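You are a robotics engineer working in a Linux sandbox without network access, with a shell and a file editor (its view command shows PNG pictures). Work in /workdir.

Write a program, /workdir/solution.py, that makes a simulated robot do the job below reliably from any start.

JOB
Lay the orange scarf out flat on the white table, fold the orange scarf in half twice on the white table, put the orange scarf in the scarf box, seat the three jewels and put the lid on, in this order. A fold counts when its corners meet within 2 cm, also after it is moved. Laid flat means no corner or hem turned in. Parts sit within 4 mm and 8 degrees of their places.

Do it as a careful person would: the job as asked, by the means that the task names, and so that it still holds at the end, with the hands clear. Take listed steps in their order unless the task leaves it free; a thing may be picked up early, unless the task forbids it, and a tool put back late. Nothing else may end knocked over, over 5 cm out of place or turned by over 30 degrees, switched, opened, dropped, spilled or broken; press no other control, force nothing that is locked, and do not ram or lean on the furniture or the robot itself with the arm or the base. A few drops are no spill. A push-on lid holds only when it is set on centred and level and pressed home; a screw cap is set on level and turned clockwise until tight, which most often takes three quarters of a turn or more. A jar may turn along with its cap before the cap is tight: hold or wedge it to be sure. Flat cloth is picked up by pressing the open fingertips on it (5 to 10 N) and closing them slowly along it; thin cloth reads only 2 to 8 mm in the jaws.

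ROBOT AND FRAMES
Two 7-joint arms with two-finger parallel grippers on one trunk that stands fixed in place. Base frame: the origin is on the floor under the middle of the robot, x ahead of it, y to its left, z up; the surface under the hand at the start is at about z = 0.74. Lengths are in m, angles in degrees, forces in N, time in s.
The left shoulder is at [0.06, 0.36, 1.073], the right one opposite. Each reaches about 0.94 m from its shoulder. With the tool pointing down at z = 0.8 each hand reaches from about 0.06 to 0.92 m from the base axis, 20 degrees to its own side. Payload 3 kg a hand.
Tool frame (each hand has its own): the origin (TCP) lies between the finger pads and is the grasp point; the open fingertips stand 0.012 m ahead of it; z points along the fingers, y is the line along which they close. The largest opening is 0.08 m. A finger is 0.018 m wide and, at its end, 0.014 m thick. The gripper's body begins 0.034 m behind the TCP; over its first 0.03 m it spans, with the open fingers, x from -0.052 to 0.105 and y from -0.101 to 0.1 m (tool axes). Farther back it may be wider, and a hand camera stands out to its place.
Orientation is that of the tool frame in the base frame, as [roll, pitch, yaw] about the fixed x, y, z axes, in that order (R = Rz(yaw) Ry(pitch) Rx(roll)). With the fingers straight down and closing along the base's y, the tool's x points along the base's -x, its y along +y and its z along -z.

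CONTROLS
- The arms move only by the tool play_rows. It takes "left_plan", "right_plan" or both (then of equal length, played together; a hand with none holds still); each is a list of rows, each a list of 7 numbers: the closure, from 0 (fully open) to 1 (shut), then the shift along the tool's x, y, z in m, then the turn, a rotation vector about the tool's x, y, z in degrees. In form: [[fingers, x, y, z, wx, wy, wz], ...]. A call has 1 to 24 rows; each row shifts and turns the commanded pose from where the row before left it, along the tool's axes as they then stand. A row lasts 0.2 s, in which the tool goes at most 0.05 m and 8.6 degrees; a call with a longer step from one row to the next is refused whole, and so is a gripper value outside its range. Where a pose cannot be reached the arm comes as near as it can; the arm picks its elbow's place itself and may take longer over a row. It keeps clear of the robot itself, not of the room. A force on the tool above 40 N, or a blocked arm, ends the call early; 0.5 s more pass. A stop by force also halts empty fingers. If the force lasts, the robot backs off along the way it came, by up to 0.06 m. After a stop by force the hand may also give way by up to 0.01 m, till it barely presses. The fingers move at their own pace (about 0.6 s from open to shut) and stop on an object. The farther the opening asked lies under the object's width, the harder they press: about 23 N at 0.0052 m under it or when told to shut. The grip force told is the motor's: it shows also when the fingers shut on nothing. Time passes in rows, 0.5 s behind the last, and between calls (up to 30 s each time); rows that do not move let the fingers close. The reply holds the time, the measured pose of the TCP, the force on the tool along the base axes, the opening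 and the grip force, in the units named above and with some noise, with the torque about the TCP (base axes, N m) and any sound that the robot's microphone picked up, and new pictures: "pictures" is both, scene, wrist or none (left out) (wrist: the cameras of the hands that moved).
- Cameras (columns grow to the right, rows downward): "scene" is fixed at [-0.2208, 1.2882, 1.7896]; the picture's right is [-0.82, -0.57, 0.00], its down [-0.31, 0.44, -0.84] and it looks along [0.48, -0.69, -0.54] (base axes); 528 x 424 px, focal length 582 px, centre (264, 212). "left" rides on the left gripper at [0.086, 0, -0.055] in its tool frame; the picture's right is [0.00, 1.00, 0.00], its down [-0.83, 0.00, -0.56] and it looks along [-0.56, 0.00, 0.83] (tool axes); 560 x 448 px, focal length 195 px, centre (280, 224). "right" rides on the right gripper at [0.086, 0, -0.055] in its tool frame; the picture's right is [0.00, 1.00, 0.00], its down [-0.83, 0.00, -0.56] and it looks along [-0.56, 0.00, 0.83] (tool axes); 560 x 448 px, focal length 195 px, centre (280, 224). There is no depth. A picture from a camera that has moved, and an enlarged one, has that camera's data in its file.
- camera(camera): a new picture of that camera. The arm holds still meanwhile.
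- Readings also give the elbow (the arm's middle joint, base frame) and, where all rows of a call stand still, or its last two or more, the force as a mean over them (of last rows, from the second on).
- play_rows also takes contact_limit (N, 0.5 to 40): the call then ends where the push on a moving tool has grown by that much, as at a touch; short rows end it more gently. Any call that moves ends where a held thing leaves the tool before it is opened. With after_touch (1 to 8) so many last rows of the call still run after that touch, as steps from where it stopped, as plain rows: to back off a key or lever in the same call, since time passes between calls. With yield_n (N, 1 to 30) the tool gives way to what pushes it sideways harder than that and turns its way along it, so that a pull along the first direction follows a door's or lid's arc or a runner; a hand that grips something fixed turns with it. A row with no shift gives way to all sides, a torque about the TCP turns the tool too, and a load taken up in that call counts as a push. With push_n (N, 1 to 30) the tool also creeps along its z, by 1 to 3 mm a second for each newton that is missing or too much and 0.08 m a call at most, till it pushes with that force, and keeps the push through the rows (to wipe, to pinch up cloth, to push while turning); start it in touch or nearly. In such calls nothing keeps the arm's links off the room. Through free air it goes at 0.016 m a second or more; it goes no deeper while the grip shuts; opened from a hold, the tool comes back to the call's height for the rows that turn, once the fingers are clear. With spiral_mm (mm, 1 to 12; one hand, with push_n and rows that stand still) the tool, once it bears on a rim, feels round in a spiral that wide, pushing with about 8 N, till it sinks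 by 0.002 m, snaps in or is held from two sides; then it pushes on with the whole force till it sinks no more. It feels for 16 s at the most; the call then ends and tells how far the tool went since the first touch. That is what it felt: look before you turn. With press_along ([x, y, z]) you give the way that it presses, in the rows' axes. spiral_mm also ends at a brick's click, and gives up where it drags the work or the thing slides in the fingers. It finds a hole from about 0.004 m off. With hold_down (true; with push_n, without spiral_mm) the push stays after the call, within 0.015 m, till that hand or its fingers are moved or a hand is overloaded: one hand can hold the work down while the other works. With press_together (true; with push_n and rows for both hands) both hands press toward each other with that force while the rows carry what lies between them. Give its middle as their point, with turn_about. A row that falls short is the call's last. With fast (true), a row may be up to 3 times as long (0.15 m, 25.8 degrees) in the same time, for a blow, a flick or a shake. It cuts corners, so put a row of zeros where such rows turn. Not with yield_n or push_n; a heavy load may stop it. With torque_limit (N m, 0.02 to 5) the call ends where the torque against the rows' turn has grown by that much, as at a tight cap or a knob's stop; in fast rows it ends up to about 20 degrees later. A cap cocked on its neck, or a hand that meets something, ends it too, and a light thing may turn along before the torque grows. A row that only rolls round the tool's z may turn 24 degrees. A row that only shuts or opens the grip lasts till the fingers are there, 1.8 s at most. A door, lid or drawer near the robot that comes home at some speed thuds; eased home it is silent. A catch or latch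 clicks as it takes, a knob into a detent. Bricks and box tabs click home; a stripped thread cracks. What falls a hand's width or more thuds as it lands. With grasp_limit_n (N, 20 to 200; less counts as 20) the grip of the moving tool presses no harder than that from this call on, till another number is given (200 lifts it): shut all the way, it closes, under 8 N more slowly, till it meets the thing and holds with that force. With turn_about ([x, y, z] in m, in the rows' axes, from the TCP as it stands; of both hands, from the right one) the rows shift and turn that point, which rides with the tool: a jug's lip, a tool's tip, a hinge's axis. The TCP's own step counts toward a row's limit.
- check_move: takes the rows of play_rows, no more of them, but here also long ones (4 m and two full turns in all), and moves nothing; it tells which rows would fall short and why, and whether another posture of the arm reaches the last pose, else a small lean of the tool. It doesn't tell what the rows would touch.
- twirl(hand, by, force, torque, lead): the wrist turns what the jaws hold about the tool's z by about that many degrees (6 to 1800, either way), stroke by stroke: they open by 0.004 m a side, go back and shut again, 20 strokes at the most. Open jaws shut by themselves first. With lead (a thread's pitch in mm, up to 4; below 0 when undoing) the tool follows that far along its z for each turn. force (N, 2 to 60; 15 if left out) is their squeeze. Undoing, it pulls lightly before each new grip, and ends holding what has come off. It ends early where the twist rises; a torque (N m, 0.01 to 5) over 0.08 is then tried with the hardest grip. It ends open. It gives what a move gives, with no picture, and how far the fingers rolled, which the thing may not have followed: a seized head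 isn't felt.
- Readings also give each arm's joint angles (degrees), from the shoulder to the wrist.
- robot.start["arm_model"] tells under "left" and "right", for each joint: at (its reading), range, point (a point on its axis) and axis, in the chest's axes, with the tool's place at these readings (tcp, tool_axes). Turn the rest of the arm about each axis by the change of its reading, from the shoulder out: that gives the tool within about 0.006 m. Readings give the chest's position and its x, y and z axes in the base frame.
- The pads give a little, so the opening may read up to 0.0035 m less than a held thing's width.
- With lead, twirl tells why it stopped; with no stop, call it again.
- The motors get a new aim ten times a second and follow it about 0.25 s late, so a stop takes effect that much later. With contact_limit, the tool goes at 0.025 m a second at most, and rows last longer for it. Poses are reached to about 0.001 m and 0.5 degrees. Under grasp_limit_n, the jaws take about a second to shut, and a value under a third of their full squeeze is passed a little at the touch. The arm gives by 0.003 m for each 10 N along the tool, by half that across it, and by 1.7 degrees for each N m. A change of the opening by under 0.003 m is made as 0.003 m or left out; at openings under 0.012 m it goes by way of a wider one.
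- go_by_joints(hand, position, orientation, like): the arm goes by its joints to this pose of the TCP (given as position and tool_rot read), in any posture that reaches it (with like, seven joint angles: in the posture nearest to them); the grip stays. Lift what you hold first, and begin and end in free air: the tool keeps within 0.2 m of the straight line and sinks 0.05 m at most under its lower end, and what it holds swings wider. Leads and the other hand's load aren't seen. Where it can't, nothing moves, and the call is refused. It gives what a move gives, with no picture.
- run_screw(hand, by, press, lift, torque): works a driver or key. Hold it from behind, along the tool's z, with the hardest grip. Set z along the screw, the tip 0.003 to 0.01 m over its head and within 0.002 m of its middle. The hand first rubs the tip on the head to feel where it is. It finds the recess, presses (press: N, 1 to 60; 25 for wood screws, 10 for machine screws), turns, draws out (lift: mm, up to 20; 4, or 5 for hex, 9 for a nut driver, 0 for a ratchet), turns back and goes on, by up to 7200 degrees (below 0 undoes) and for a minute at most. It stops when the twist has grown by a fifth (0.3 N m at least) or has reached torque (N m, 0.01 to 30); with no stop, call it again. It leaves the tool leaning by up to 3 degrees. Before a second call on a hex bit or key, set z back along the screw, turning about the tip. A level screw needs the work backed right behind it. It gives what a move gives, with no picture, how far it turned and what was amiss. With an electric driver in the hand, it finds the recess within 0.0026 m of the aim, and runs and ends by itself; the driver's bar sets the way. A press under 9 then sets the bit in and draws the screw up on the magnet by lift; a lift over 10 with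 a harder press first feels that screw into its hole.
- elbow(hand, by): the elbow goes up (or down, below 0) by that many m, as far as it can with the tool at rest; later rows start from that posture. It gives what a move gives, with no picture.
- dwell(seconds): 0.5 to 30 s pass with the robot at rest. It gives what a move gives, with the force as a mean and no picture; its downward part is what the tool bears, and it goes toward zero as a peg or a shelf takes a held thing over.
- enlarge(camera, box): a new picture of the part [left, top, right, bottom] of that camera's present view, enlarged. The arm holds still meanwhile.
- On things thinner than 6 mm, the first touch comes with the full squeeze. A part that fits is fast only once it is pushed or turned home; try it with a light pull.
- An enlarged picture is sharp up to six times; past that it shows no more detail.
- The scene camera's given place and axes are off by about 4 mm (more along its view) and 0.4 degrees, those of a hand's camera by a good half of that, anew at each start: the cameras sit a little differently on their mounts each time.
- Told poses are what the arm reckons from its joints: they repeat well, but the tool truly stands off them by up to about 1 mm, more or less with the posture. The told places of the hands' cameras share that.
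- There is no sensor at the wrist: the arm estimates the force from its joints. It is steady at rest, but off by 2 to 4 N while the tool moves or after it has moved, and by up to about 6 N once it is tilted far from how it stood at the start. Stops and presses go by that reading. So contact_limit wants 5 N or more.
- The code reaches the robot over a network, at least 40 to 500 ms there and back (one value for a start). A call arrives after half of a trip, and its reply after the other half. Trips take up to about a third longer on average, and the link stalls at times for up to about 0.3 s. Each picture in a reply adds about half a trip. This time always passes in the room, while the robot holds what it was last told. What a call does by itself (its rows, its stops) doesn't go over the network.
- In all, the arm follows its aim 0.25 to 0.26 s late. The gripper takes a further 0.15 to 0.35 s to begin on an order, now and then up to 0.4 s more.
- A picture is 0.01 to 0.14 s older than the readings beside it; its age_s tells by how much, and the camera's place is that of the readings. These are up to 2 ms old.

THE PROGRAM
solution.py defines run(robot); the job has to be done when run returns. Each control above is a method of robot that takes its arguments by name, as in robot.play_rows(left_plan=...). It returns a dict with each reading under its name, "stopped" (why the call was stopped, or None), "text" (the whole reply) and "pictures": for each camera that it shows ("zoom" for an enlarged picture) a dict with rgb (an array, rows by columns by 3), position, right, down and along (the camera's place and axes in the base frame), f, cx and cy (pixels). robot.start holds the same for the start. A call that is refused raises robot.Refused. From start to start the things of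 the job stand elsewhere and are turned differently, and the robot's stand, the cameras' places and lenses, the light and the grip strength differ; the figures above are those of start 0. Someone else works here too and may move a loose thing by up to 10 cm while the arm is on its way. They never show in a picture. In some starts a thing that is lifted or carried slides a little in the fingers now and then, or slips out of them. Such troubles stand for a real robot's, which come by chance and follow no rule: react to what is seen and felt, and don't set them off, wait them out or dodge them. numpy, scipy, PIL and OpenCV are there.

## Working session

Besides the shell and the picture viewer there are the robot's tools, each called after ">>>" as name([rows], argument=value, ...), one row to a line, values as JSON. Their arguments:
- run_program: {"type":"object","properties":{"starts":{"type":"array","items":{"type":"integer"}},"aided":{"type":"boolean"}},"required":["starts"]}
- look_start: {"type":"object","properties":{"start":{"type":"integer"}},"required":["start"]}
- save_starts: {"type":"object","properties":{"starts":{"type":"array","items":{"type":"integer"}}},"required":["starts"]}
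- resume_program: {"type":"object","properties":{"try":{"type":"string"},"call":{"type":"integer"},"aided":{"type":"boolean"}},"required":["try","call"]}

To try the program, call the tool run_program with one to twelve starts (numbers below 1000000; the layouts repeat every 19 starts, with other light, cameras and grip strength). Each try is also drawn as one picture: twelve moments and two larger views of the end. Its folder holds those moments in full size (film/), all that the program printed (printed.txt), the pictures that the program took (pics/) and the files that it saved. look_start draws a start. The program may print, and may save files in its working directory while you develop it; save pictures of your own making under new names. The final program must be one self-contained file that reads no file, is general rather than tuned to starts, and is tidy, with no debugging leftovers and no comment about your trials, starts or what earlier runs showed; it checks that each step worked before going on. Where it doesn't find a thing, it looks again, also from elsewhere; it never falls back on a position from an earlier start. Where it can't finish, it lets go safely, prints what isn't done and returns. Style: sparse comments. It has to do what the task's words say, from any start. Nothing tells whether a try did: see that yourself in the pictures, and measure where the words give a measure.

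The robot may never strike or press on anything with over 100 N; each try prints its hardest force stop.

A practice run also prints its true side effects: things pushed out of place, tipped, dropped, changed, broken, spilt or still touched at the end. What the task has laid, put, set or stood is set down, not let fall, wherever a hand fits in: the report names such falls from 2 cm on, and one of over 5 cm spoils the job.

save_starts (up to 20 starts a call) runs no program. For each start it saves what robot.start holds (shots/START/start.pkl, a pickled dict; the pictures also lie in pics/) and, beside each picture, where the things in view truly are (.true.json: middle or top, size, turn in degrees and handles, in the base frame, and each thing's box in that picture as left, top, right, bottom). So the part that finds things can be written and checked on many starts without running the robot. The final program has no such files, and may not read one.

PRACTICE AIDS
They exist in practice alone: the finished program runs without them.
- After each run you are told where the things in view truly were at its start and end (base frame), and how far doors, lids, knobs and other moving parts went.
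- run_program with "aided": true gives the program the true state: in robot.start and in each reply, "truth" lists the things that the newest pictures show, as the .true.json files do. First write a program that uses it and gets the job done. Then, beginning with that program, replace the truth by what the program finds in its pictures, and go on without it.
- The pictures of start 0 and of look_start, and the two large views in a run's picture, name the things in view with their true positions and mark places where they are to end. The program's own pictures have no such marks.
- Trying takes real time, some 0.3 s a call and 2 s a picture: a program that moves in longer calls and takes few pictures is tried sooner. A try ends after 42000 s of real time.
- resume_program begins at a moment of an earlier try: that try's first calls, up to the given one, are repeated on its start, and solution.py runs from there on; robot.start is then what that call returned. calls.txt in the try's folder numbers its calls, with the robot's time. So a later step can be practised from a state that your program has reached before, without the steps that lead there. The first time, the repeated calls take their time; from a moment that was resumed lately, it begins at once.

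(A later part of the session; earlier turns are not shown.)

>>> run_program(starts=[1,2,4,11,22,24,25,27,95,98,104,107], aided=true)

```text
start 1: the program crashed; ended at 355 s after 172 calls; force stops 1, the hardest at 40 N; side effects: gift scarf is still touched; picture: runs/014_start1/film.png
truly, at the start (base frame, m): orange scarf middle [0.543, 0.06, 0.764], its own corners [[0.542, 0.173, 0.741], [0.622, 0.086, 0.741], [0.506, 0.031, 0.765], [0.564, 0.115, 0.782]], 19% lying open; white table top [0.635, 0.09, 0.74], turned 0.0 degrees; scarf box inside top [0.688, 0.38, 0.744], turned -8.0 degrees; scarf box middle [0.716, 0.376, 0.763], turned -98.0 degrees; scarf box lid middle [0.68, -0.291, 0.761], turned -72.0 degrees; scarf ring middle [0.416, 0.143, 0.752], turned 15.0 degrees; round brooch middle [0.462, -0.359, 0.749], turned -123.0 degrees; square brooch middle [0.429, 0.007, 0.749], turned 51.0 degrees
truly, at the end (base frame, m): orange scarf middle [0.53, -0.008, 1.182], its own corners [[0.607, 0.022, 1.113], [0.548, -0.025, 1.308], [0.461, -0.007, 1.072], [0.519, 0.022, 0.971]], 11% lying open; white table top [0.635, 0.09, 0.74], turned 0.0 degrees; scarf box inside top [0.688, 0.38, 0.744], turned -8.0 degrees; scarf box middle [0.716, 0.376, 0.763], turned -98.0 degrees; scarf box lid middle [0.682, -0.333, 0.761], turned -90.0 degrees; scarf ring middle [0.444, 0.476, 0.752], turned 22.0 degrees; round brooch middle [0.462, -0.359, 0.749], turned -123.0 degrees; square brooch middle [0.443, 0.386, 0.749], turned 51.0 degrees
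Trying again: the left hand did not reach its pose.
Traceback (most recent call last):
  File "solution.py", line 1207, in run
    scarf.fold_and_pack()
    ~~~~~~~~~~~~~~~~~~~^^
  File "solution.py", line 1171, in fold_and_pack
    sheet = self.lay_flat(sheet)
  File "solution.py", line 1064, in lay_flat
    self.spread_over_edge(self.take_two_corners())
                          ~~~~~~~~~~~~~~~~~~~~~^^
  File "solution.py", line 1009, in take_two_corners
    depth = self.take_side_corner(holder)
  File "solution.py", line 975, in take_side_corner
    rig.play({holder: dict(yaw=middle + np.clip(turn, -145, 145))}, {'rows': 3})
    ~~~~~~~~^^^^^^^^^^^^^^^^^^^^^^^^^^^^^^^^^^^^^^^^^^^^^^^^^^^^^^^^^^^^^^^^^^^^
  File "solution.py", line 482, in play
    raise Trouble(f'the {hand} hand did not reach its pose')
<run_path>.Trouble: the left hand did not reach its pose

During handling of the above exception, another exception occurred:

Traceback (most recent call last):
  File "solution.py", line 1217, in run
    scarf.let_go()
    ~~~~~~~~~~~~^^
  File "solution.py", line 1193, in let_go
    rig.play({hand: dict(xy=middle - (0, 0.1), z=max(rig.pose[hand][2], 1.1), lean=0, roll=0)},
    ~~~~~~~~^^^^^^^^^^^^^^^^^^^^^^^^^^^^^^^^^^^^^^^^^^^^^^^^^^^^^^^^^^^^^^^^^^^^^^^^^^^^^^^^^^^
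  File "solution.py", line 482, in play
    raise Trouble(f'the {hand} hand did not reach its pose')
<run_path>.Trouble: the left hand did not reach its pose

start 2: the program ran to its end; ended at 422 s after 217 calls; force stops 0; side effects: gift scarf is still touched; picture: runs/014_start2/film.png
truly, at the start (base frame, m): orange scarf middle [0.553, 0.088, 0.762], its own corners [[0.536, 0.191, 0.741], [0.618, 0.127, 0.741], [0.529, 0.06, 0.761], [0.563, 0.158, 0.783]], 20% lying open; white table top [0.635, 0.09, 0.74], turned 0.0 degrees; scarf box inside top [0.71, 0.357, 0.744], turned 139.0 degrees; scarf box middle [0.689, 0.376, 0.763], turned 49.0 degrees; scarf box lid middle [0.732, -0.268, 0.761], turned 92.0 degrees; scarf ring middle [0.54, -0.116, 0.752], turned -127.0 degrees; round brooch middle [0.49, -0.31, 0.749], turned -172.0 degrees; square brooch middle [0.463, -0.427, 0.749], turned 36.0 degrees
truly, at the end (base frame, m): orange scarf middle [0.545, 0.007, 1.138], its own corners [[0.564, 0.009, 1.028], [0.579, 0.075, 0.915], [0.562, -0.005, 1.08], [0.51, 0.007, 1.336]], 14% lying open; white table top [0.635, 0.09, 0.74], turned 0.0 degrees; scarf box inside top [0.71, 0.357, 0.744], turned 139.0 degrees; scarf box middle [0.689, 0.376, 0.763], turned 49.0 degrees; scarf box lid middle [0.712, -0.365, 0.761], turned 92.0 degrees; scarf ring middle [0.44, 0.474, 0.752], turned -127.0 degrees; round brooch middle [0.49, -0.31, 0.749], turned -172.0 degrees; square brooch middle [0.463, -0.427, 0.749], turned 36.0 degrees; leaflet middle [1.007, 0.09, 0.923], turned -90.0 degrees
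Trying again: the scarf slipped from the fingers.

start 4: the program crashed; ended at 179 s after 106 calls; force stops 0; side effects: gift scarf is still touched; picture: runs/014_start4/film.png
truly, at the start (base frame, m): orange scarf middle [0.623, -0.068, 0.763], its own corners [[0.599, 0.03, 0.741], [0.697, -0.021, 0.741], [0.637, -0.115, 0.763], [0.63, -0.011, 0.787]], 21% lying open; white table top [0.635, -0.06, 0.74], turned 0.0 degrees; scarf box inside top [0.694, 0.276, 0.744], turned 84.0 degrees; scarf box middle [0.697, 0.304, 0.763], turned -6.0 degrees; scarf box lid middle [0.673, -0.494, 0.761], turned -119.0 degrees; scarf ring middle [0.643, -0.179, 0.752], turned -106.0 degrees; round brooch middle [0.414, -0.364, 0.749], turned -45.0 degrees; square brooch middle [0.525, -0.24, 0.749], turned -16.0 degrees
truly, at the end (base frame, m): orange scarf middle [0.513, -0.02, 1.183], its own corners [[0.522, -0.015, 1.348], [0.551, -0.019, 1.126], [0.565, -0.026, 0.963], [0.546, -0.01, 1.085]], 9% lying open; white table top [0.635, -0.06, 0.74], turned 0.0 degrees; scarf box inside top [0.694, 0.276, 0.744], turned 84.0 degrees; scarf box middle [0.697, 0.304, 0.763], turned -6.0 degrees; scarf box lid middle [0.673, -0.494, 0.761], turned -119.0 degrees; scarf ring middle [0.443, -0.45, 0.752], turned -148.0 degrees; round brooch middle [0.414, -0.364, 0.749], turned -45.0 degrees; square brooch middle [0.453, 0.317, 0.749], turned 65.0 degrees
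Trying again: stopped in row 16 (left hand): the held thing left the tool; the commanded pose is now the measured one.
Trying again: stopped in row 4 (right hand): the held thing left the tool; the commanded pose is now the measured one.
Trying again: the left hand did not reach its pose.
Traceback (most recent call last):
  File "solution.py", line 1207, in run
    scarf.fold_and_pack()
    ~~~~~~~~~~~~~~~~~~~^^
  File "solution.py", line 1171, in fold_and_pack
    sheet = self.lay_flat(sheet)
  File "solution.py", line 1064, in lay_flat
    self.spread_over_edge(self.take_two_corners())
                          ~~~~~~~~~~~~~~~~~~~~~^^
  File "solution.py", line 1009, in take_two_corners
    depth = self.take_side_corner(holder)
  File "solution.py", line 975, in take_side_corner
    rig.play({holder: dict(yaw=middle + np.clip(turn, -145, 145))}, {'rows': 3})
    ~~~~~~~~^^^^^^^^^^^^^^^^^^^^^^^^^^^^^^^^^^^^^^^^^^^^^^^^^^^^^^^^^^^^^^^^^^^^
  File "solution.py", line 482, in play
    raise Trouble(f'the {hand} hand did not reach its pose')
<run_path>.Trouble: the left hand did not reach its pose

During handling of the above exception, another exception occurred:

Traceback (most recent call last):
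  File "solution.py", line 1217, in run
    scarf.let_go()
    ~~~~~~~~~~~~^^
  File "solution.py", line 1193, in let_go
    rig.play({hand: dict(xy=middle - (0, 0.1), z=max(rig.pose[hand][2], 1.1), lean=0, roll=0)},
    ~~~~~~~~^^^^^^^^^^^^^^^^^^^^^^^^^^^^^^^^^^^^^^^^^^^^^^^^^^^^^^^^^^^^^^^^^^^^^^^^^^^^^^^^^^^
  File "solution.py", line 482, in play
    raise Trouble(f'the {hand} hand did not reach its pose')
<run_path>.Trouble: the left hand did not reach its pose

start 11: the program crashed; ended at 375 s after 194 calls; force stops 0; side effects: gift scarf is still touched; picture: runs/014_start11/film.png
truly, at the start (base frame, m): orange scarf middle [0.616, 0.0, 0.763], its own corners [[0.624, 0.125, 0.741], [0.702, 0.049, 0.741], [0.566, -0.035, 0.75], [0.618, 0.042, 0.793]], 20% lying open; white table top [0.685, 0.04, 0.74], turned 0.0 degrees; scarf box inside top [0.755, 0.299, 0.744], turned 159.0 degrees; scarf box middle [0.729, 0.309, 0.763], turned 69.0 degrees; scarf box lid middle [0.637, -0.392, 0.761], turned 172.0 degrees; scarf ring middle [0.507, -0.147, 0.752], turned -154.0 degrees; round brooch middle [0.461, -0.45, 0.749], turned -79.0 degrees; square brooch middle [0.46, -0.202, 0.749], turned 79.0 degrees
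truly, at the end (base frame, m): orange scarf middle [0.567, -0.011, 1.123], its own corners [[0.634, 0.034, 0.909], [0.617, 0.01, 1.06], [0.531, -0.026, 1.352], [0.514, -0.074, 1.051]], 11% lying open; white table top [0.685, 0.04, 0.74], turned 0.0 degrees; scarf box inside top [0.755, 0.299, 0.744], turned 159.0 degrees; scarf box middle [0.729, 0.309, 0.763], turned 69.0 degrees; scarf box lid middle [0.671, -0.434, 0.761], turned -90.0 degrees; scarf ring middle [0.491, 0.407, 0.752], turned -72.0 degrees; round brooch middle [0.461, -0.45, 0.749], turned -79.0 degrees; square brooch middle [0.492, 0.499, 0.749], turned 169.0 degrees
Trying again: the left hand did not reach its pose.
Traceback (most recent call last):
  File "solution.py", line 1207, in run
    scarf.fold_and_pack()
    ~~~~~~~~~~~~~~~~~~~^^
  File "solution.py", line 1171, in fold_and_pack
    sheet = self.lay_flat(sheet)
  File "solution.py", line 1064, in lay_flat
    self.spread_over_edge(self.take_two_corners())
                          ~~~~~~~~~~~~~~~~~~~~~^^
  File "solution.py", line 1009, in take_two_corners
    depth = self.take_side_corner(holder)
  File "solution.py", line 975, in take_side_corner
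    rig.play({holder: dict(yaw=middle + np.clip(turn, -145, 145))}, {'rows': 3})
    ~~~~~~~~^^^^^^^^^^^^^^^^^^^^^^^^^^^^^^^^^^^^^^^^^^^^^^^^^^^^^^^^^^^^^^^^^^^^
  File "solution.py", line 482, in play
    raise Trouble(f'the {hand} hand did not reach its pose')
<run_path>.Trouble: the left hand did not reach its pose

During handling of the above exception, another exception occurred:

Traceback (most recent call last):
  File "solution.py", line 1217, in run
    scarf.let_go()
    ~~~~~~~~~~~~^^
  File "solution.py", line 1193, in let_go
    rig.play({hand: dict(xy=middle - (0, 0.1), z=max(rig.pose[hand][2], 1.1), lean=0, roll=0)},
    ~~~~~~~~^^^^^^^^^^^^^^^^^^^^^^^^^^^^^^^^^^^^^^^^^^^^^^^^^^^^^^^^^^^^^^^^^^^^^^^^^^^^^^^^^^^
  File "solution.py", line 482, in play
    raise Trouble(f'the {hand} hand did not reach its pose')
<run_path>.Trouble: the left hand did not reach its pose

start 22: the program ran to its end; ended at 422 s after 204 calls; force stops 0; side effects: gift scarf is still touched; picture: runs/014_start22/film.png
truly, at the start (base frame, m): orange scarf middle [0.571, 0.078, 0.762], its own corners [[0.575, 0.215, 0.741], [0.647, 0.096, 0.741], [0.532, 0.054, 0.784], [0.6, 0.14, 0.762]], 20% lying open; white table top [0.635, 0.04, 0.74], turned 0.0 degrees; scarf box inside top [0.702, 0.424, 0.744], turned -102.0 degrees; scarf box middle [0.696, 0.397, 0.763], turned 168.0 degrees; scarf box lid middle [0.733, -0.389, 0.761], turned 85.0 degrees; scarf ring middle [0.629, -0.106, 0.752], turned -32.0 degrees; round brooch middle [0.599, -0.174, 0.749], turned -112.0 degrees; square brooch middle [0.44, -0.221, 0.749], turned -44.0 degrees
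truly, at the end (base frame, m): orange scarf middle [0.547, -0.007, 1.13], its own corners [[0.51, 0.002, 1.37], [0.572, -0.061, 1.065], [0.579, -0.06, 0.895], [0.503, -0.053, 1.061]], 9% lying open; white table top [0.635, 0.04, 0.74], turned 0.0 degrees; scarf box inside top [0.702, 0.424, 0.744], turned -102.0 degrees; scarf box middle [0.696, 0.397, 0.763], turned 168.0 degrees; scarf box lid middle [0.733, -0.389, 0.761], turned 85.0 degrees; scarf ring middle [0.439, 0.494, 0.752], turned -32.0 degrees; round brooch middle [0.442, 0.583, 0.749], turned -21.0 degrees; square brooch middle [0.439, 0.4, 0.749], turned -45.0 degrees
Trying again: stopped in row 4 (left hand): the held thing left the tool; the commanded pose is now the measured one.

start 24: the program ran to its end; ended at 421 s after 226 calls; force stops 0; side effects: gift scarf is still touched; picture: runs/014_start24/film.png
truly, at the start (base frame, m): orange scarf middle [0.629, -0.106, 0.763], its own corners [[0.613, 0.015, 0.741], [0.693, -0.059, 0.746], [0.597, -0.141, 0.752], [0.646, -0.048, 0.783]], 21% lying open; white table top [0.685, -0.01, 0.74], turned 0.0 degrees; scarf box inside top [0.725, 0.383, 0.744], turned -68.0 degrees; scarf box middle [0.736, 0.357, 0.763], turned -158.0 degrees; scarf box lid middle [0.683, -0.386, 0.761], turned -25.0 degrees; scarf ring middle [0.479, -0.114, 0.752], turned 82.0 degrees; round brooch middle [0.454, -0.557, 0.749], turned -5.0 degrees; square brooch middle [0.468, -0.266, 0.749], turned 56.0 degrees
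truly, at the end (base frame, m): orange scarf middle [0.512, 0.005, 1.141], its own corners [[0.555, 0.045, 1.092], [0.551, 0.003, 1.363], [0.532, -0.027, 1.033], [0.461, 0.0, 0.91]], 14% lying open; white table top [0.685, -0.01, 0.74], turned 0.0 degrees; scarf box inside top [0.725, 0.383, 0.744], turned -68.0 degrees; scarf box middle [0.736, 0.357, 0.763], turned -158.0 degrees; scarf box lid middle [0.681, -0.392, 0.761], turned 91.0 degrees; scarf ring middle [0.489, 0.462, 0.752], turned 82.0 degrees; round brooch middle [0.454, -0.557, 0.749], turned -5.0 degrees; square brooch middle [0.48, 0.375, 0.749], turned 70.0 degrees
Trying again: the scarf slipped from the fingers.
Trying again: the left hand did not reach its pose.

start 25: the program ran to its end; ended at 275 s after 148 calls; force stops 0; side effects: none; picture: runs/014_start25/film.png
truly, at the start (base frame, m): orange scarf middle [0.591, 0.027, 0.761], its own corners [[0.593, 0.132, 0.742], [0.668, 0.067, 0.741], [0.482, -0.017, 0.741], [0.601, 0.079, 0.789]], 21% lying open; white table top [0.635, 0.04, 0.74], turned 0.0 degrees; scarf box inside top [0.626, 0.367, 0.744], turned 91.0 degrees; scarf box middle [0.626, 0.395, 0.763], turned 1.0 degrees; scarf box lid middle [0.66, -0.38, 0.761], turned -145.0 degrees; scarf ring middle [0.507, 0.072, 0.752], turned -174.0 degrees; round brooch middle [0.579, -0.145, 0.749], turned 126.0 degrees; square brooch middle [0.471, -0.164, 0.749], turned -178.0 degrees
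truly, at the end (base frame, m): orange scarf middle [0.59, 0.027, 0.761], its own corners [[0.593, 0.132, 0.742], [0.668, 0.067, 0.741], [0.482, -0.017, 0.741], [0.6, 0.079, 0.789]], 21% lying open; white table top [0.635, 0.04, 0.74], turned 0.0 degrees; scarf box inside top [0.626, 0.367, 0.744], turned 91.0 degrees; scarf box middle [0.626, 0.395, 0.763], turned 1.0 degrees; scarf box lid middle [0.66, -0.38, 0.761], turned -145.0 degrees; scarf ring middle [0.441, 0.5, 0.752], turned -175.0 degrees; round brooch middle [0.441, 0.408, 0.749], turned 130.0 degrees; square brooch middle [0.471, -0.164, 0.749], turned -178.0 degrees
Trying again: stopped in row 5 (left hand): the held thing left the tool; the commanded pose is now the measured one.
Trying again: the square brooch has moved.
Trying again: the square brooch has moved.
Trying again: the square brooch has moved.
Trying again: the square brooch has moved.
Trying again: the square brooch has moved.
Trying again: the square brooch has moved.
Trying again: the square brooch has moved.

start 27: the program crashed; ended at 146 s after 66 calls; force stops 0; side effects: scarf ring on the floor; gift scarf is still touched; picture: runs/014_start27/film.png
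truly, at the start (base frame, m): orange scarf middle [0.64, 0.104, 0.762], its own corners [[0.628, 0.217, 0.741], [0.707, 0.137, 0.741], [0.609, 0.08, 0.776], [0.607, 0.17, 0.79]], 21% lying open; white table top [0.685, 0.14, 0.74], turned 0.0 degrees; scarf box inside top [0.708, 0.476, 0.744], turned -74.0 degrees; scarf box middle [0.716, 0.449, 0.763], turned -164.0 degrees; scarf box lid middle [0.675, -0.205, 0.761], turned -90.0 degrees; scarf ring middle [0.482, -0.028, 0.752], turned -168.0 degrees; round brooch middle [0.582, -0.357, 0.749], turned -178.0 degrees; square brooch middle [0.463, -0.232, 0.749], turned -35.0 degrees
truly, at the end (base frame, m): orange scarf middle [0.528, 0.006, 1.175], its own corners [[0.555, -0.028, 0.965], [0.547, -0.042, 1.03], [0.546, 0.027, 1.287], [0.483, 0.009, 1.189]], 10% lying open; white table top [0.685, 0.14, 0.74], turned 0.0 degrees; scarf box inside top [0.708, 0.476, 0.744], turned -74.0 degrees; scarf box middle [0.716, 0.449, 0.763], turned -164.0 degrees; scarf box lid middle [0.675, -0.205, 0.761], turned -90.0 degrees; scarf ring middle [0.396, 0.558, 0.012], turned -169.0 degrees; round brooch middle [0.582, -0.357, 0.749], turned -178.0 degrees; square brooch middle [0.463, -0.232, 0.749], turned -35.0 degrees
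Trying again: there is no free place for the lid.
Trying again: there is no free place for the lid.
Trying again: there is no free place for the lid.
Trying again: there is no free place for the lid.
Trying again: the work area could not be cleared.
Traceback (most recent call last):
  File "solution.py", line 1207, in run
    scarf.fold_and_pack()
    ~~~~~~~~~~~~~~~~~~~^^
  File "solution.py", line 1171, in fold_and_pack
    sheet = self.lay_flat(sheet)
  File "solution.py", line 1061, in lay_flat
    bench.clear_with_right()
    ~~~~~~~~~~~~~~~~~~~~~~^^
  File "solution.py", line 759, in clear_with_right
    raise Trouble('the work area could not be cleared')
<run_path>.Trouble: the work area could not be cleared

During handling of the above exception, another exception occurred:

Traceback (most recent call last):
  File "solution.py", line 1217, in run
    scarf.let_go()
    ~~~~~~~~~~~~^^
  File "solution.py", line 1193, in let_go
    rig.play({hand: dict(xy=middle - (0, 0.1), z=max(rig.pose[hand][2], 1.1), lean=0, roll=0)},
    ~~~~~~~~^^^^^^^^^^^^^^^^^^^^^^^^^^^^^^^^^^^^^^^^^^^^^^^^^^^^^^^^^^^^^^^^^^^^^^^^^^^^^^^^^^^
  File "solution.py", line 482, in play
    raise Trouble(f'the {hand} hand did not reach its pose')
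<run_path>.Trouble: the left hand did not reach its pose

start 95: the program crashed; ended at 157 s after 86 calls; force stops 0; side effects: none; picture: runs/014_start95/film.png
truly, at the start (base frame, m): orange scarf middle [0.652, 0.003, 0.756], its own corners [[0.654, 0.109, 0.741], [0.726, 0.046, 0.741], [0.629, -0.033, 0.773], [0.673, 0.074, 0.767]], 25% lying open; white table top [0.685, 0.04, 0.74], turned 0.0 degrees; scarf box inside top [0.602, 0.358, 0.744], turned -65.0 degrees; scarf box middle [0.614, 0.333, 0.763], turned -155.0 degrees; scarf box lid middle [0.762, -0.361, 0.761], turned 109.0 degrees; scarf ring middle [0.499, -0.017, 0.752], turned -67.0 degrees; round brooch middle [0.484, -0.106, 0.749], turned -86.0 degrees; square brooch middle [0.507, -0.329, 0.749], turned 110.0 degrees
truly, at the end (base frame, m): orange scarf middle [0.566, 0.435, 0.771], its own corners [[0.536, 0.537, 0.769], [0.612, 0.381, 0.748], [0.518, 0.422, 0.776], [0.617, 0.397, 0.745]], 21% lying open; white table top [0.685, 0.04, 0.74], turned 0.0 degrees; scarf box inside top [0.602, 0.358, 0.744], turned -65.0 degrees; scarf box middle [0.614, 0.333, 0.763], turned -155.0 degrees; scarf box lid middle [0.756, -0.416, 0.761], turned 90.0 degrees; scarf ring middle [0.486, 0.515, 0.752], turned -68.0 degrees; round brooch middle [0.484, 0.605, 0.749], turned 4.0 degrees; square brooch middle [0.507, -0.329, 0.749], turned 110.0 degrees
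Traceback (most recent call last):
  File "solution.py", line 1210, in run
    bench.seat(name)
    ~~~~~~~~~~^^^^^^
  File "solution.py", line 799, in seat
    self.bring_to_left(name)
    ~~~~~~~~~~~~~~~~~~^^^^^^
  File "solution.py", line 793, in bring_to_left
    xy = self.lid.xy if name == 'lid' else self.jewels[name]
                                           ~~~~~~~~~~~^^^^^^
KeyError: 'ring'

start 98: the program ran to its end; ended at 423 s after 250 calls; force stops 1, the hardest at 40 N; side effects: gift scarf on the floor; picture: runs/014_start98/film.png
truly, at the start (base frame, m): orange scarf middle [0.571, 0.078, 0.762], its own corners [[0.575, 0.215, 0.741], [0.647, 0.096, 0.741], [0.532, 0.054, 0.784], [0.6, 0.14, 0.762]], 20% lying open; white table top [0.635, 0.04, 0.74], turned 0.0 degrees; scarf box inside top [0.702, 0.424, 0.744], turned -102.0 degrees; scarf box middle [0.696, 0.397, 0.763], turned 168.0 degrees; scarf box lid middle [0.733, -0.389, 0.761], turned 85.0 degrees; scarf ring middle [0.629, -0.106, 0.752], turned -32.0 degrees; round brooch middle [0.599, -0.174, 0.749], turned -112.0 degrees; square brooch middle [0.44, -0.221, 0.749], turned -44.0 degrees
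truly, at the end (base frame, m): orange scarf middle [0.323, 0.175, 0.014], its own corners [[0.336, 0.124, 0.033], [0.289, 0.219, 0.011], [0.203, 0.27, 0.001], [0.251, 0.067, 0.001]], 25% lying open; white table top [0.635, 0.04, 0.74], turned 0.0 degrees; scarf box inside top [0.712, 0.424, 0.744], turned -106.0 degrees; scarf box middle [0.705, 0.397, 0.763], turned 164.0 degrees; scarf box lid middle [0.705, 0.397, 0.789], turned -16.0 degrees; scarf ring middle [0.74, 0.276, 0.768], turned -128.0 degrees; round brooch middle [0.675, 0.294, 0.77], turned 156.0 degrees; square brooch middle [0.61, 0.311, 0.77], turned 164.0 degrees
Trying again: the left hand did not reach its pose.
Trying again: the box or the lid was not found.
Trying again: the box or the lid was not found.
Trying again: the box or the lid was not found.
Trying again: the box or the lid was not found.

start 104: the program ran to its end; ended at 422 s after 256 calls; force stops 0; side effects: none; picture: runs/014_start104/film.png
truly, at the start (base frame, m): orange scarf middle [0.586, 0.075, 0.762], its own corners [[0.602, 0.199, 0.741], [0.679, 0.111, 0.741], [0.544, 0.047, 0.765], [0.608, 0.141, 0.78]], 19% lying open; white table top [0.635, 0.09, 0.74], turned 0.0 degrees; scarf box inside top [0.599, 0.387, 0.744], turned 5.0 degrees; scarf box middle [0.626, 0.389, 0.763], turned -85.0 degrees; scarf box lid middle [0.661, -0.293, 0.761], turned 94.0 degrees; scarf ring middle [0.509, 0.12, 0.752], turned -118.0 degrees; round brooch middle [0.478, -0.457, 0.749], turned -90.0 degrees; square brooch middle [0.647, 0.023, 0.749], turned 83.0 degrees
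truly, at the end (base frame, m): orange scarf middle [0.558, 0.458, 0.767], its own corners [[0.5, 0.525, 0.764], [0.596, 0.505, 0.775], [0.654, 0.453, 0.765], [0.597, 0.368, 0.745]], 15% lying open; white table top [0.635, 0.09, 0.74], turned 0.0 degrees; scarf box inside top [0.596, 0.391, 0.744], turned 4.0 degrees; scarf box middle [0.624, 0.394, 0.763], turned -86.0 degrees; scarf box lid middle [0.625, 0.394, 0.793], turned -86.0 degrees; scarf ring middle [0.726, 0.469, 0.768], turned -125.0 degrees
Trying again: the square brooch was missed.
Trying again: the left hand did not reach its pose.
Trying again: the box or the lid was not found.
Trying again: the box or the lid was not found.
Trying again: the box or the lid was not found.

start 107: the program ran to its end; ended at 329 s after 199 calls; force stops 0; side effects: none; picture: runs/014_start107/film.png
truly, at the start (base frame, m): orange scarf middle [0.566, -0.1, 0.763], its own corners [[0.574, 0.025, 0.741], [0.652, -0.051, 0.741], [0.516, -0.135, 0.75], [0.568, -0.058, 0.793]], 20% lying open; white table top [0.635, -0.06, 0.74], turned 0.0 degrees; scarf box inside top [0.659, 0.209, 0.744], turned 11.0 degrees; scarf box middle [0.686, 0.214, 0.763], turned -79.0 degrees; scarf box lid middle [0.688, -0.461, 0.761], turned -30.0 degrees; scarf ring middle [0.459, -0.026, 0.752], turned 102.0 degrees; round brooch middle [0.44, -0.128, 0.749], turned 3.0 degrees; square brooch middle [0.425, -0.219, 0.749], turned -38.0 degrees
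truly, at the end (base frame, m): orange scarf middle [0.563, 0.444, 0.756], its own corners [[0.631, 0.522, 0.742], [0.638, 0.366, 0.741], [0.504, 0.383, 0.742], [0.45, 0.531, 0.749]], 26% lying open; white table top [0.635, -0.06, 0.74], turned 0.0 degrees; scarf box inside top [0.656, 0.208, 0.744], turned 11.0 degrees; scarf box middle [0.684, 0.214, 0.763], turned -79.0 degrees; scarf box lid middle [0.693, -0.496, 0.761], turned 90.0 degrees; scarf ring middle [0.776, 0.301, 0.768], turned 147.0 degrees; round brooch middle [0.439, 0.313, 0.749], turned 3.0 degrees; square brooch middle [0.452, 0.404, 0.749], turned -38.0 degrees; leaflet middle [1.007, -0.06, 0.923], turned -90.0 degrees
Trying again: the left hand did not reach its pose.
Trying again: the left hand did not reach its pose.
Trying again: the left hand did not reach its pose.
Trying again: the left hand did not reach its pose.
Trying again: the left hand did not reach its pose.
Trying again: the left hand did not reach its pose.
Trying again: the left hand did not reach its pose.
Trying again: the left hand did not reach its pose.
```

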